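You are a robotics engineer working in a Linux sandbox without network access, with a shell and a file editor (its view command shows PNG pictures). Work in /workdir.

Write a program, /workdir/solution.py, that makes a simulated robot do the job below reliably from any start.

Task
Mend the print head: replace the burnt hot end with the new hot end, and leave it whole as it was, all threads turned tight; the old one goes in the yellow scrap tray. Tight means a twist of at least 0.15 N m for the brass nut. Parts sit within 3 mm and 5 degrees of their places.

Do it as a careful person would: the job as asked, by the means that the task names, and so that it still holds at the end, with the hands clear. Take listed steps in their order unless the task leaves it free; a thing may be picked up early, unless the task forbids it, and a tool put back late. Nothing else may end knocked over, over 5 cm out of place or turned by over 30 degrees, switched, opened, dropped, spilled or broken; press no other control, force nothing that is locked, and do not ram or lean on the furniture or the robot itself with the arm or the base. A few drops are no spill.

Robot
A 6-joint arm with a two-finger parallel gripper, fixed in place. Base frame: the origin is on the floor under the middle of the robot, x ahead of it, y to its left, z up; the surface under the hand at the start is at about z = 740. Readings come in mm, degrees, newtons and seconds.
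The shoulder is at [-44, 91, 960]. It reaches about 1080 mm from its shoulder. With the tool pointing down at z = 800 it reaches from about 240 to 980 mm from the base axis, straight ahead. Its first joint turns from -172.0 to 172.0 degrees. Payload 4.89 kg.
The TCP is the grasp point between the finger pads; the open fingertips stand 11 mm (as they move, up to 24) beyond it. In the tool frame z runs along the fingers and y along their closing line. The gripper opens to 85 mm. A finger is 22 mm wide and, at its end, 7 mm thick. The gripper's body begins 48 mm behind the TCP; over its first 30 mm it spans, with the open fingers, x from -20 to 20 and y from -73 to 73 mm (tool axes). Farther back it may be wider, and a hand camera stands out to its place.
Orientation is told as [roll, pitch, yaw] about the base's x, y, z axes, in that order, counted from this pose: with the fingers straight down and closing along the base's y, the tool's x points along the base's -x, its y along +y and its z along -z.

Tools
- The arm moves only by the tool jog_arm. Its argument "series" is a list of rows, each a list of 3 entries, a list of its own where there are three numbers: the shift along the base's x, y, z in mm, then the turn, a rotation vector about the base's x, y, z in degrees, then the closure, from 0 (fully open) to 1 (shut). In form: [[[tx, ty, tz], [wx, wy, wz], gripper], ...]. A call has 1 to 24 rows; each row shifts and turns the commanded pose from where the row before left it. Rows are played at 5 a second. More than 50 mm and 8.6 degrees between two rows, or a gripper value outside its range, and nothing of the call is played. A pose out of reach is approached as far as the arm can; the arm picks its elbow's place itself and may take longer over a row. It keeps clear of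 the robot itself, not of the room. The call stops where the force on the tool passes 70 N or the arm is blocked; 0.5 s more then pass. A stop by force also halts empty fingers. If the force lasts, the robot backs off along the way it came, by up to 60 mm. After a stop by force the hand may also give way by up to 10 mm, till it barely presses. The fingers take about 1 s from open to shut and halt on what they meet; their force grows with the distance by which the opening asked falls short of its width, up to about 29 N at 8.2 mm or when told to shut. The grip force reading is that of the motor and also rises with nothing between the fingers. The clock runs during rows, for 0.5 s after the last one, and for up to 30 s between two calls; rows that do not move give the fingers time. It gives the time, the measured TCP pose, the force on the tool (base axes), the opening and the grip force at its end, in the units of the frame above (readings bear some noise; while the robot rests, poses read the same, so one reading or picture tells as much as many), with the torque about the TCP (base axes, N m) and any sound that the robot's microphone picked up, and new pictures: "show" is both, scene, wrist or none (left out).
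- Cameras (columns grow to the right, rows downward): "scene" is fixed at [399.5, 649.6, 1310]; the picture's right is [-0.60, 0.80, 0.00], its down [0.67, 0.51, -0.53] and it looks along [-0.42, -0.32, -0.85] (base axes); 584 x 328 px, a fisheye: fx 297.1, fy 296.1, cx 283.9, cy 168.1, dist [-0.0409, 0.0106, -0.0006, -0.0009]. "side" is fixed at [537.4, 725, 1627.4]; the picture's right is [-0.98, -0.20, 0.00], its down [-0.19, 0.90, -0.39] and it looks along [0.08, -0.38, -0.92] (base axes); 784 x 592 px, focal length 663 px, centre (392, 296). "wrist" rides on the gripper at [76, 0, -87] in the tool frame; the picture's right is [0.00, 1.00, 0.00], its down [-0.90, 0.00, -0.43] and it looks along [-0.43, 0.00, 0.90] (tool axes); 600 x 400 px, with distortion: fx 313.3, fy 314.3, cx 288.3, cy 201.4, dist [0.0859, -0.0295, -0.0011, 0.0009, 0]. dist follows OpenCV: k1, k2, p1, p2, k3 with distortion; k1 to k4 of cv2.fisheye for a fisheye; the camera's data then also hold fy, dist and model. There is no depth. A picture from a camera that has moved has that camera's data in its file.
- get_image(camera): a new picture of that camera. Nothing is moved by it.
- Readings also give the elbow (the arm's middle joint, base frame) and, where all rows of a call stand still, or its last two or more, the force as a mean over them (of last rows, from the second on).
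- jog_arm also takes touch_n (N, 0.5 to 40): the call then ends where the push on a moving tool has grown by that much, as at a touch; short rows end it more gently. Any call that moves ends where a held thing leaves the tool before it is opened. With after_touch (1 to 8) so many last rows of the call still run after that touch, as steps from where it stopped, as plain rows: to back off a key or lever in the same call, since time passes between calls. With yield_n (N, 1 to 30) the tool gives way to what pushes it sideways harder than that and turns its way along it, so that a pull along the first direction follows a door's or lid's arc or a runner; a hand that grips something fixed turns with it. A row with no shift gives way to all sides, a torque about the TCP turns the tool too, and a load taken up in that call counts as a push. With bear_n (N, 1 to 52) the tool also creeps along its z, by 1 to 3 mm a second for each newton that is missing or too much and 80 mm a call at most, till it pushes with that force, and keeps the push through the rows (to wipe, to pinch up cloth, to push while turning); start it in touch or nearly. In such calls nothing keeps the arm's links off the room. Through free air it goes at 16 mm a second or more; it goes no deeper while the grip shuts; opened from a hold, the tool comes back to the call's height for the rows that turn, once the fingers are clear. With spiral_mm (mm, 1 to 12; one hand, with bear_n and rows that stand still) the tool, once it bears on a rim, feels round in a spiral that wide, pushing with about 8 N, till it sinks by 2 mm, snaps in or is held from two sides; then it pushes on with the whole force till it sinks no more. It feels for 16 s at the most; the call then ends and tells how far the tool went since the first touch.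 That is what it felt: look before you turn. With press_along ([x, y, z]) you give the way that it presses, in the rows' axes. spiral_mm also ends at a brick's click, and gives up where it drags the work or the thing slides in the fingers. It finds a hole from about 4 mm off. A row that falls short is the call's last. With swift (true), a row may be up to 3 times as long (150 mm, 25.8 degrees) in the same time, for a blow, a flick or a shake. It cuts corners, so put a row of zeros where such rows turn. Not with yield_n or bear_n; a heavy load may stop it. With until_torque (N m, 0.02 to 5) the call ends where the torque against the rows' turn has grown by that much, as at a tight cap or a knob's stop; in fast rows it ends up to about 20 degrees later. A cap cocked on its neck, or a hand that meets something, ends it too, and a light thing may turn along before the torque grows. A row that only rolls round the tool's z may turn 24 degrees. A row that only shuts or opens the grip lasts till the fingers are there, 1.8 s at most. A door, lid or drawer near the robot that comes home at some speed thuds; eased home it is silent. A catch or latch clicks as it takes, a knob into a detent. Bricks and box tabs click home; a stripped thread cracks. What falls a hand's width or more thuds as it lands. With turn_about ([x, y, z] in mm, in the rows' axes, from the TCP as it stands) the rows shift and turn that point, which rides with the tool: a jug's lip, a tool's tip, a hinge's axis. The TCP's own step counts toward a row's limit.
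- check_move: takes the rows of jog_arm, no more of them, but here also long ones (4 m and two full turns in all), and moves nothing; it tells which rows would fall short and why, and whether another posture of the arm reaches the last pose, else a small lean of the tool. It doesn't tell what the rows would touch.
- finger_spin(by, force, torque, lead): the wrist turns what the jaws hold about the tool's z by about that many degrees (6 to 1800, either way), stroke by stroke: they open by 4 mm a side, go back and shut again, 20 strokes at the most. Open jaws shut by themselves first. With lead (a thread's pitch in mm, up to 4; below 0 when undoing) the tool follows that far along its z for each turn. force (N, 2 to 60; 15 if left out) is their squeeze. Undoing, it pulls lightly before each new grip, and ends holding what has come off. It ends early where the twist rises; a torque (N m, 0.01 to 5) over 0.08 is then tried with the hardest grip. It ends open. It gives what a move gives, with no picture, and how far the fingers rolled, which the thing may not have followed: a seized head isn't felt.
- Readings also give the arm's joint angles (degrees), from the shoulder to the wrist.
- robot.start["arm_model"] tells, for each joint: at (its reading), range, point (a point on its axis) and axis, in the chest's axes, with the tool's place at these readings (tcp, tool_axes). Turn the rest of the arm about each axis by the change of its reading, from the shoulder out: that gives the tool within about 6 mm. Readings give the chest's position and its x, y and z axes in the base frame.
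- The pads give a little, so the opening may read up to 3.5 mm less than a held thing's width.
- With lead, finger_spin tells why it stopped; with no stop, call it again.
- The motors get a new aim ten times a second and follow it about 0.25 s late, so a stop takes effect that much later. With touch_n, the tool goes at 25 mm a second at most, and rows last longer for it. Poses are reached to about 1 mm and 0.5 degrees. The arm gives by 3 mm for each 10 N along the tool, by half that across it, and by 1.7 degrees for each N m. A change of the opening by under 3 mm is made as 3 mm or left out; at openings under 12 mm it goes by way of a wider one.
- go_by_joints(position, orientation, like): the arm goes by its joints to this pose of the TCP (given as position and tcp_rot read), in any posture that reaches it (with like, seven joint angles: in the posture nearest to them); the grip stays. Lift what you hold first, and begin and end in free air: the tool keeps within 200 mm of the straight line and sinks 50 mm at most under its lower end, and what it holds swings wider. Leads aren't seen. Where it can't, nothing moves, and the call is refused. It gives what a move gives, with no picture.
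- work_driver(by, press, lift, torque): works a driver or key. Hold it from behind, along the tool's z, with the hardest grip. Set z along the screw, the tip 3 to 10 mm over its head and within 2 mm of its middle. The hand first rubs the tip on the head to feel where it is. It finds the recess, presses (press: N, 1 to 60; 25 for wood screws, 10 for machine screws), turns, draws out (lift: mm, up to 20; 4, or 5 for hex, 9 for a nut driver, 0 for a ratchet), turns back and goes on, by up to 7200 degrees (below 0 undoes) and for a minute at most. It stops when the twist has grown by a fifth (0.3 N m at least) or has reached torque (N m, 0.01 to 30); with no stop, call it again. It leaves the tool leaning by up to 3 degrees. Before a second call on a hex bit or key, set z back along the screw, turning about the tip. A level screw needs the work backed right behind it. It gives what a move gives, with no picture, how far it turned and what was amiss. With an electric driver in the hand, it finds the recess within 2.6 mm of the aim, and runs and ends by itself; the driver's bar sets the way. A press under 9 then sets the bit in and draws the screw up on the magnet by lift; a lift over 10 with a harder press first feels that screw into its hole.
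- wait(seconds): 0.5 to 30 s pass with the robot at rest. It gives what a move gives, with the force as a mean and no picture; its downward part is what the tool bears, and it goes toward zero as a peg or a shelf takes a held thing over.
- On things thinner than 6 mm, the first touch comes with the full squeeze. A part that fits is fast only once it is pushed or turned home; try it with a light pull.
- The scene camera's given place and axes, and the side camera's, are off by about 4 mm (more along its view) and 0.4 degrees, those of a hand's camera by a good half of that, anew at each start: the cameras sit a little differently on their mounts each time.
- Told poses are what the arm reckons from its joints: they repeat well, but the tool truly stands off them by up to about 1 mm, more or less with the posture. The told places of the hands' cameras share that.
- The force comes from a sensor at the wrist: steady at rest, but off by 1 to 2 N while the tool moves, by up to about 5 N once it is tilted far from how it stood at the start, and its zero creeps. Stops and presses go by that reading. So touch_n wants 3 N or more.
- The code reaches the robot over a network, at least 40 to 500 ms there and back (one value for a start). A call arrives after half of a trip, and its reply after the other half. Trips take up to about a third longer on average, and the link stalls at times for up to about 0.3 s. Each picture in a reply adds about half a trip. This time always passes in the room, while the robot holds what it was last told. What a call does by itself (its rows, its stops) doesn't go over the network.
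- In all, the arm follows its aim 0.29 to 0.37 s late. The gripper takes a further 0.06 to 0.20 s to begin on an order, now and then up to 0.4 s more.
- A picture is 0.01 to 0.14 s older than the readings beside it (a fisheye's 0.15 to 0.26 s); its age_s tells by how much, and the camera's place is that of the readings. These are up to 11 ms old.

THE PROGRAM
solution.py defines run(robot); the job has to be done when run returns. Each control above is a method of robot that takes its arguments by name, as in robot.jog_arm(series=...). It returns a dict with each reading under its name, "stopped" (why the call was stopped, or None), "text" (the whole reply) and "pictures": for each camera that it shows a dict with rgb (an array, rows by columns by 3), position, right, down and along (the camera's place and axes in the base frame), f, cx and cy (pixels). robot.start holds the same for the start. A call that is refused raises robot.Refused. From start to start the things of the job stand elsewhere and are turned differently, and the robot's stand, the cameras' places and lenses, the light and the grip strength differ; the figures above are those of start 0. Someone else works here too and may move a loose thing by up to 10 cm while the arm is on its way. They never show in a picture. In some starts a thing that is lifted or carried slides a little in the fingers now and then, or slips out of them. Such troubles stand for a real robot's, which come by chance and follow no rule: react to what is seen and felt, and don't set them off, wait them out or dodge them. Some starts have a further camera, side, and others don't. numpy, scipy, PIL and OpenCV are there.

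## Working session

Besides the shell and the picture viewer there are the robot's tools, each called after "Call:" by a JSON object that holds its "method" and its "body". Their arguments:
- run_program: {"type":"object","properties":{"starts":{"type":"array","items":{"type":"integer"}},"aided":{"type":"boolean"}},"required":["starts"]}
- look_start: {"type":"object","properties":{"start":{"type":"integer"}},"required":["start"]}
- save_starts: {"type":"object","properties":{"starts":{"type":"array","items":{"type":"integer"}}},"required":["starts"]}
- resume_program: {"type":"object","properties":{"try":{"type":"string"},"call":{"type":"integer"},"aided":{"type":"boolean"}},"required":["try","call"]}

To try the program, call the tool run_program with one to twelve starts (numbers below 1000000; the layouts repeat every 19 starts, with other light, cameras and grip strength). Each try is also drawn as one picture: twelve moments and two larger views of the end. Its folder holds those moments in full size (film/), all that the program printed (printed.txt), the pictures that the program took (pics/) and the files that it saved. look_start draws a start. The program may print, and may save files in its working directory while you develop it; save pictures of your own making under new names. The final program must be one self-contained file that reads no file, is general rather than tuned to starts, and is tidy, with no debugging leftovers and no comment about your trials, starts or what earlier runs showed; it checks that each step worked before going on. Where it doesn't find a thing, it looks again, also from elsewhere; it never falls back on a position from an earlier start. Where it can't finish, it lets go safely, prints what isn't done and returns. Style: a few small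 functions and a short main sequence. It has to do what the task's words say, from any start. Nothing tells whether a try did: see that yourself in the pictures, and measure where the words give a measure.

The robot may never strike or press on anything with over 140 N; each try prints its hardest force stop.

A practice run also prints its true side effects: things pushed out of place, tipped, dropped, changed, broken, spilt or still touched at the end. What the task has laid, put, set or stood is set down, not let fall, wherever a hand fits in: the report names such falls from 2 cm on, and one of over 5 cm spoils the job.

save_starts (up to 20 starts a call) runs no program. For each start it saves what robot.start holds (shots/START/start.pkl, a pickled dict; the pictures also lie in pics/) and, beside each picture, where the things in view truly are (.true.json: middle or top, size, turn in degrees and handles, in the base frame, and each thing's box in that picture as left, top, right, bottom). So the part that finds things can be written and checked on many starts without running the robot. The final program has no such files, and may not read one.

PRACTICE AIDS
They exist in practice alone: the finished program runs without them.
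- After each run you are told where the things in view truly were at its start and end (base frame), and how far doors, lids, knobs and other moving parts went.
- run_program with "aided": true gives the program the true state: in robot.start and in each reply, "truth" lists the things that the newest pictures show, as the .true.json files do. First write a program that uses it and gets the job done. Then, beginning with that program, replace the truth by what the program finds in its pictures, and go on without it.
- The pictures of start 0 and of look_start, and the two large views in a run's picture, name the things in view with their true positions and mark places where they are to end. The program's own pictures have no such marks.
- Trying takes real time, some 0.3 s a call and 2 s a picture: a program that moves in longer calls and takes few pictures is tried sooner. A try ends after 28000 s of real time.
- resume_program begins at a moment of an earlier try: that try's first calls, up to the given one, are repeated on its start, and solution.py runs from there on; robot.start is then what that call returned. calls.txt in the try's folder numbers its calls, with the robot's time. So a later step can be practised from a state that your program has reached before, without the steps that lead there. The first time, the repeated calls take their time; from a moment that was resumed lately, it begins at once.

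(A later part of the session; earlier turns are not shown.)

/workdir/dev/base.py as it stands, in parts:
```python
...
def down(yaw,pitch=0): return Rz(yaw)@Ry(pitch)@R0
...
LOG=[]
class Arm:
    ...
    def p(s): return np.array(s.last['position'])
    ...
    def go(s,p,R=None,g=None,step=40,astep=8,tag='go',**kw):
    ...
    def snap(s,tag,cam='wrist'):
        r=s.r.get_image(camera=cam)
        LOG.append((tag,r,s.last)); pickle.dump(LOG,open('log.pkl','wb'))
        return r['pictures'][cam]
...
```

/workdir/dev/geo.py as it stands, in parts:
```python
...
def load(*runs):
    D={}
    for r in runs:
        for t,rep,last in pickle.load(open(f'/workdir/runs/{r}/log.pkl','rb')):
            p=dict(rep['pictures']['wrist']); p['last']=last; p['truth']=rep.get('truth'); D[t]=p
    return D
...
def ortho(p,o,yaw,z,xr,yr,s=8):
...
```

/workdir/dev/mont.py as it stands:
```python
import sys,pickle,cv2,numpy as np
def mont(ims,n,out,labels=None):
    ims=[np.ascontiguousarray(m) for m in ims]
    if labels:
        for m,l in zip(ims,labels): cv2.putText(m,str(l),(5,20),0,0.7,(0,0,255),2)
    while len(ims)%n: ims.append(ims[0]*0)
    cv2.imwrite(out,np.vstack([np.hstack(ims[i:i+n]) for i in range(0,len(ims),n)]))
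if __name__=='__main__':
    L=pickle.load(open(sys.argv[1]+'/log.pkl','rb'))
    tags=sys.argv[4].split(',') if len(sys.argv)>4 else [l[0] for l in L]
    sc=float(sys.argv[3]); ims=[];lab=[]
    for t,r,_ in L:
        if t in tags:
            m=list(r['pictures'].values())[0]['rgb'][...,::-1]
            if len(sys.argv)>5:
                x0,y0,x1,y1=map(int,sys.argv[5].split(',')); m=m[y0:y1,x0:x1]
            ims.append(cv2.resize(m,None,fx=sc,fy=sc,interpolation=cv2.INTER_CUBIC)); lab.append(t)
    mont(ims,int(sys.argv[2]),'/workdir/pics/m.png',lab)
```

View /workdir/pics/m.png

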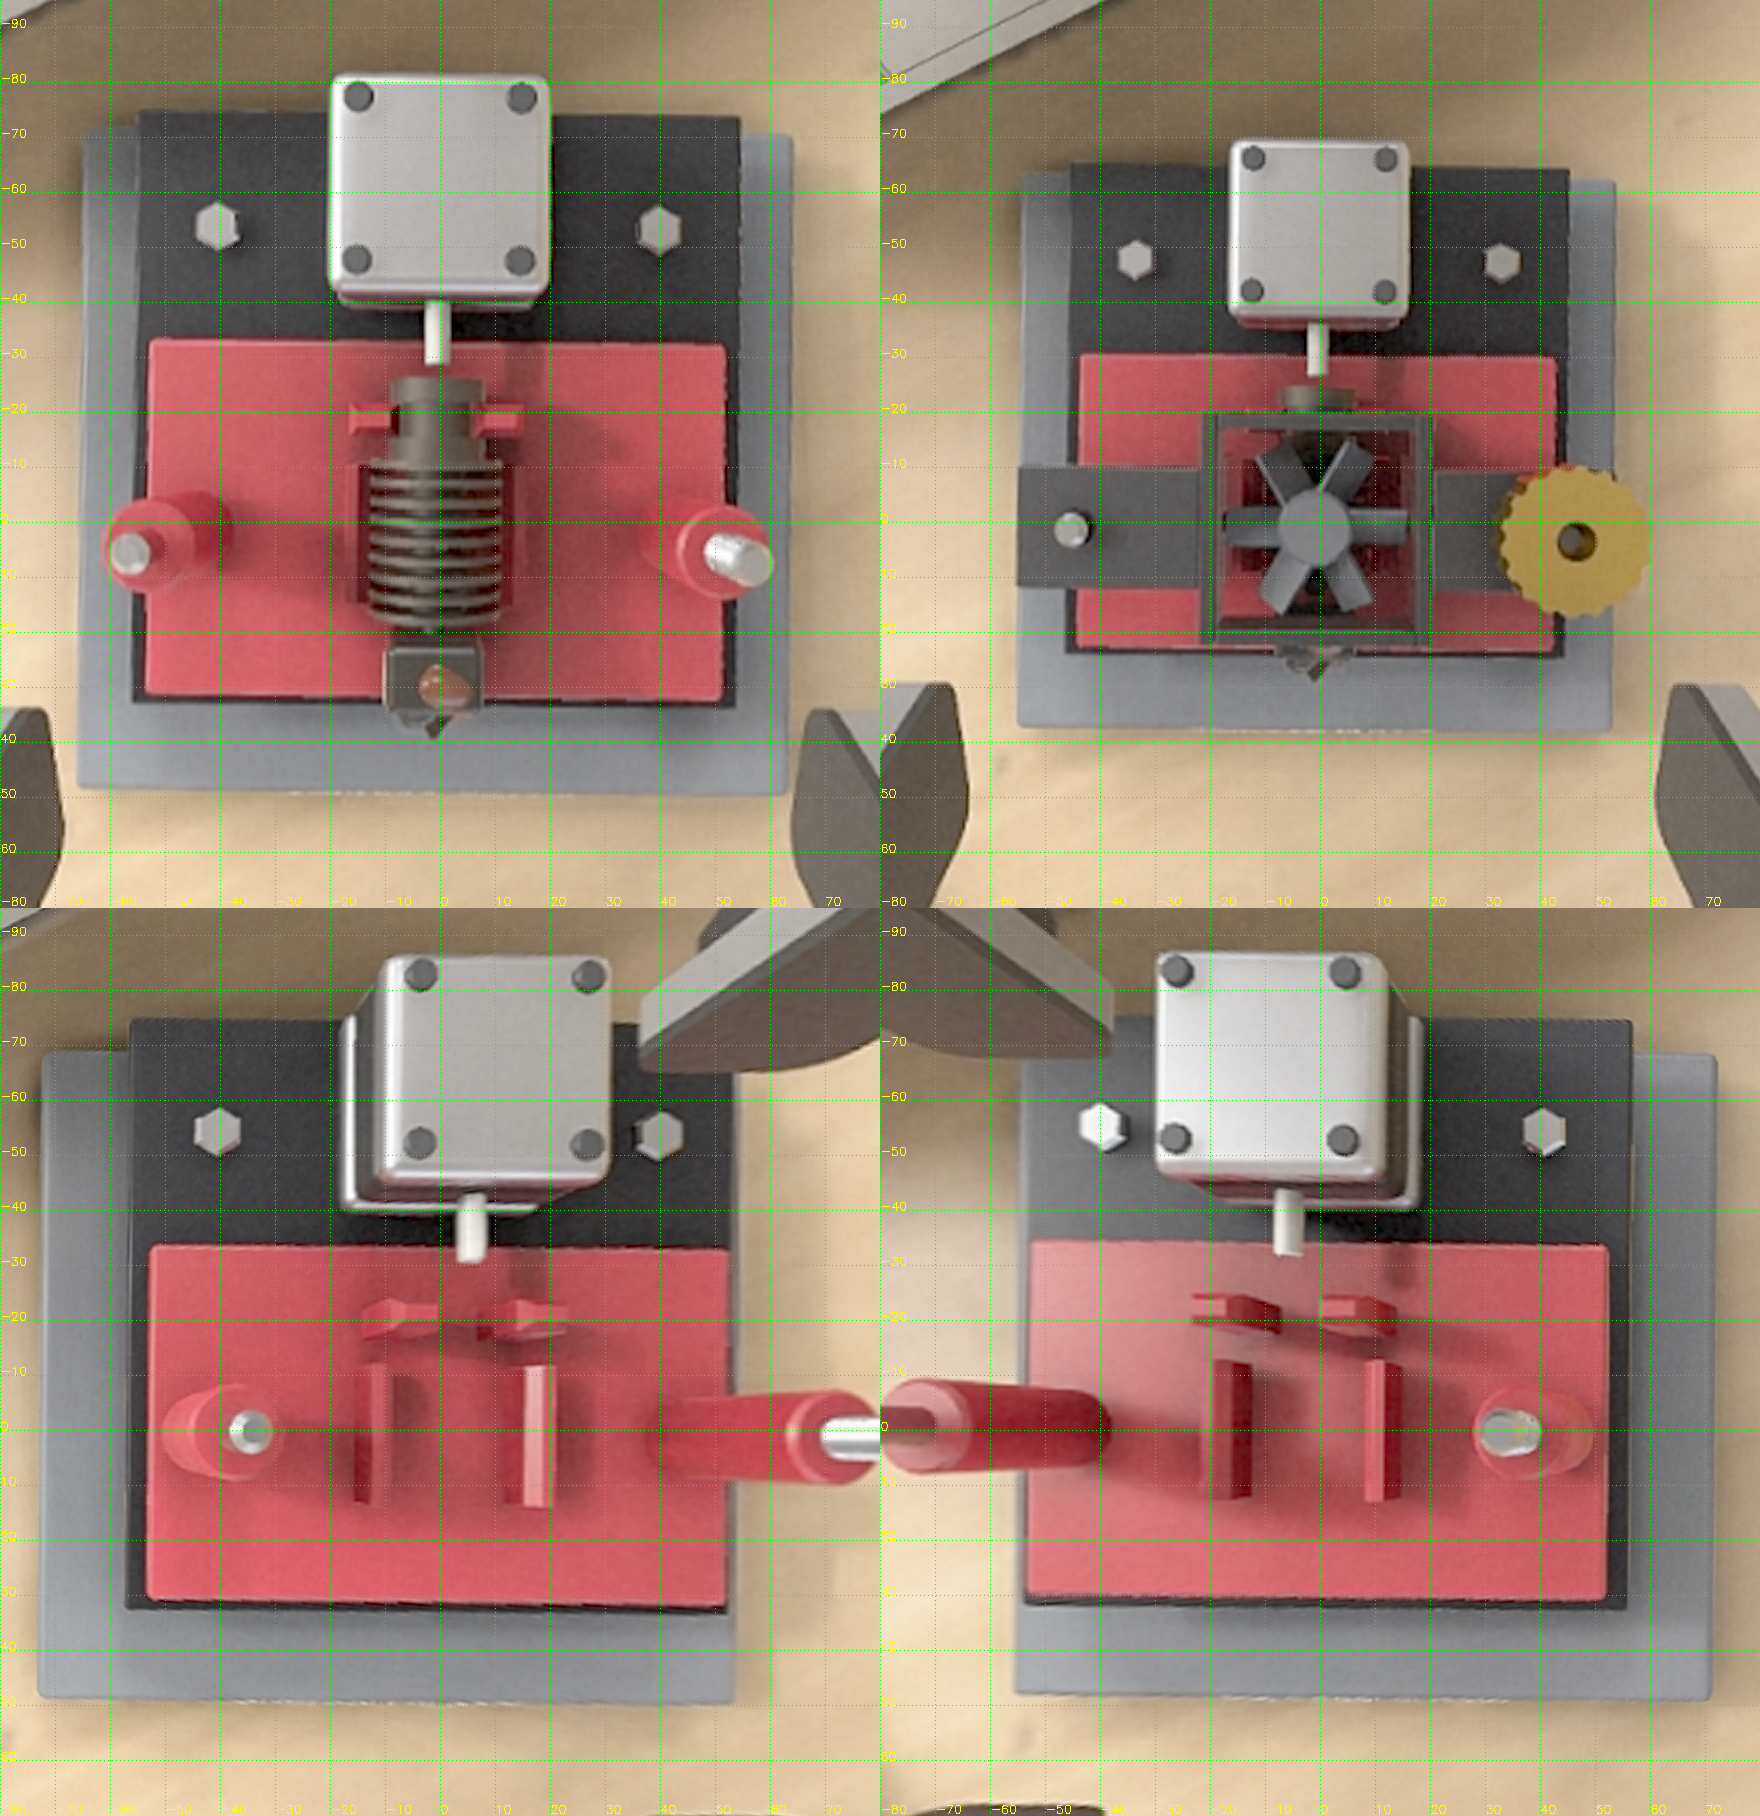

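```bash
cd /workdir; python3 -c "
import sys; sys.path.insert(0,'dev')
from geo import *
D=load('002_start0','004_start0','005_start0')
o=np.array([575,334.5,740]); s=np.array([705,390.7,740]); n=np.array([737.6,217.4,744])
ims=[ortho(D['S19_20'],s,19,33,(-40,40),(-60,60),7),ortho(D['S109_0'],s,19,33,(-40,40),(-60,60),7),ortho(D['new2'],n,47,11,(-40,40),(-60,60),7),ortho(D['N109_0'],o,19,47,(-40,40),(-60,60),7),ortho(D['B109_0'],o,19,47,(-40,40),(-60,60),7),ortho(D['S19_0'],s,19,0,(-40,40),(-60,60),7)]
mont(ims,2,'pics/m.png')
"
cat dev/base.py > solution.py; cat >> solution.py <<'EOF'
def W(w): return 1-w/85
def run(robot):
    a=Arm(robot); a.g=0; T={}
    def upd():
        for t in LOG[-1][1]['truth']:
            if 'centre' in t: T[t['name']]=t
    a.go([a.p[0],a.p[1],1150])
    for b in (35,):
        c,s=np.cos(np.radians(b)),np.sin(np.radians(b))
        a.go([620*c,620*s,1150],down(b)); a.snap('survey'); upd()
    th=T['spare print head']['yaw']-90
    H=np.array(T['fan shroud']['centre']); H[2]=780
    a.go([H[0],H[1],1100],down(th))
    a.go([H[0],H[1],1000],down(th)); a.snap('over'); upd()
    for d,z in ((-90,870),(0,860),(90,870)):
        a.go([H[0],H[1],z],down(th+d)); a.snap(f'head{d}'); upd()
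    N=T['new hot end']; p=N['centre']
    a.go([p[0],p[1],900],down(N['yaw']-90)); a.snap('new900')
    a.go([p[0],p[1],815],down(N['yaw']-90)); a.snap('new815')
    a.go([p[0],p[1],900])
    N=T['yellow scrap tray']; p=N['centre']
    a.go([p[0],p[1],900],down(N['yaw']-90)); a.snap('tray900')
EOF
```

```text
(no output)
```

View /workdir/pics/m.png

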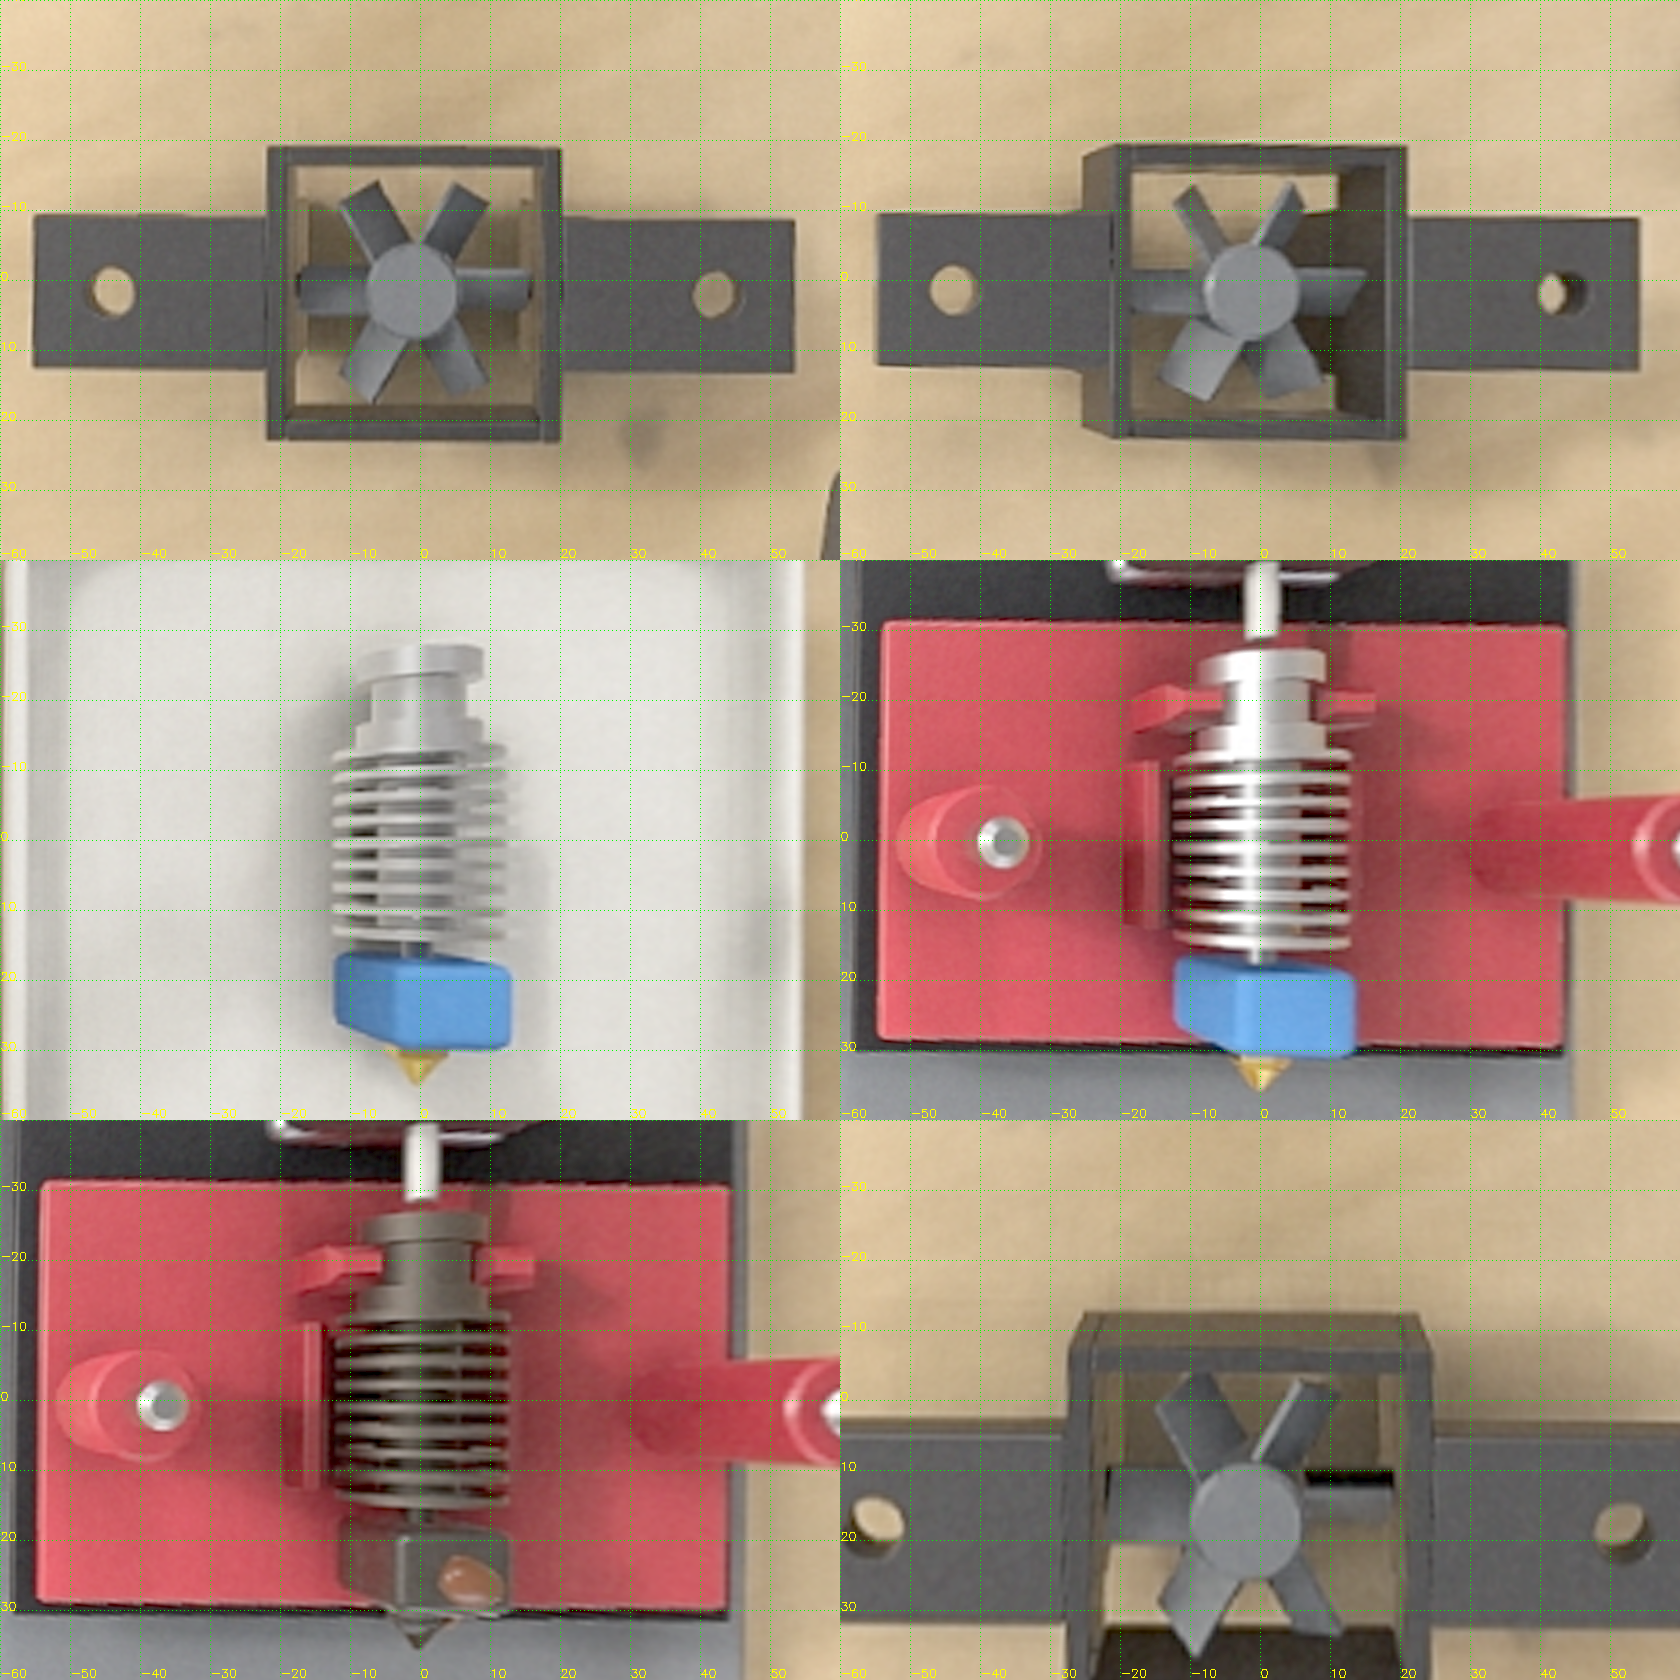

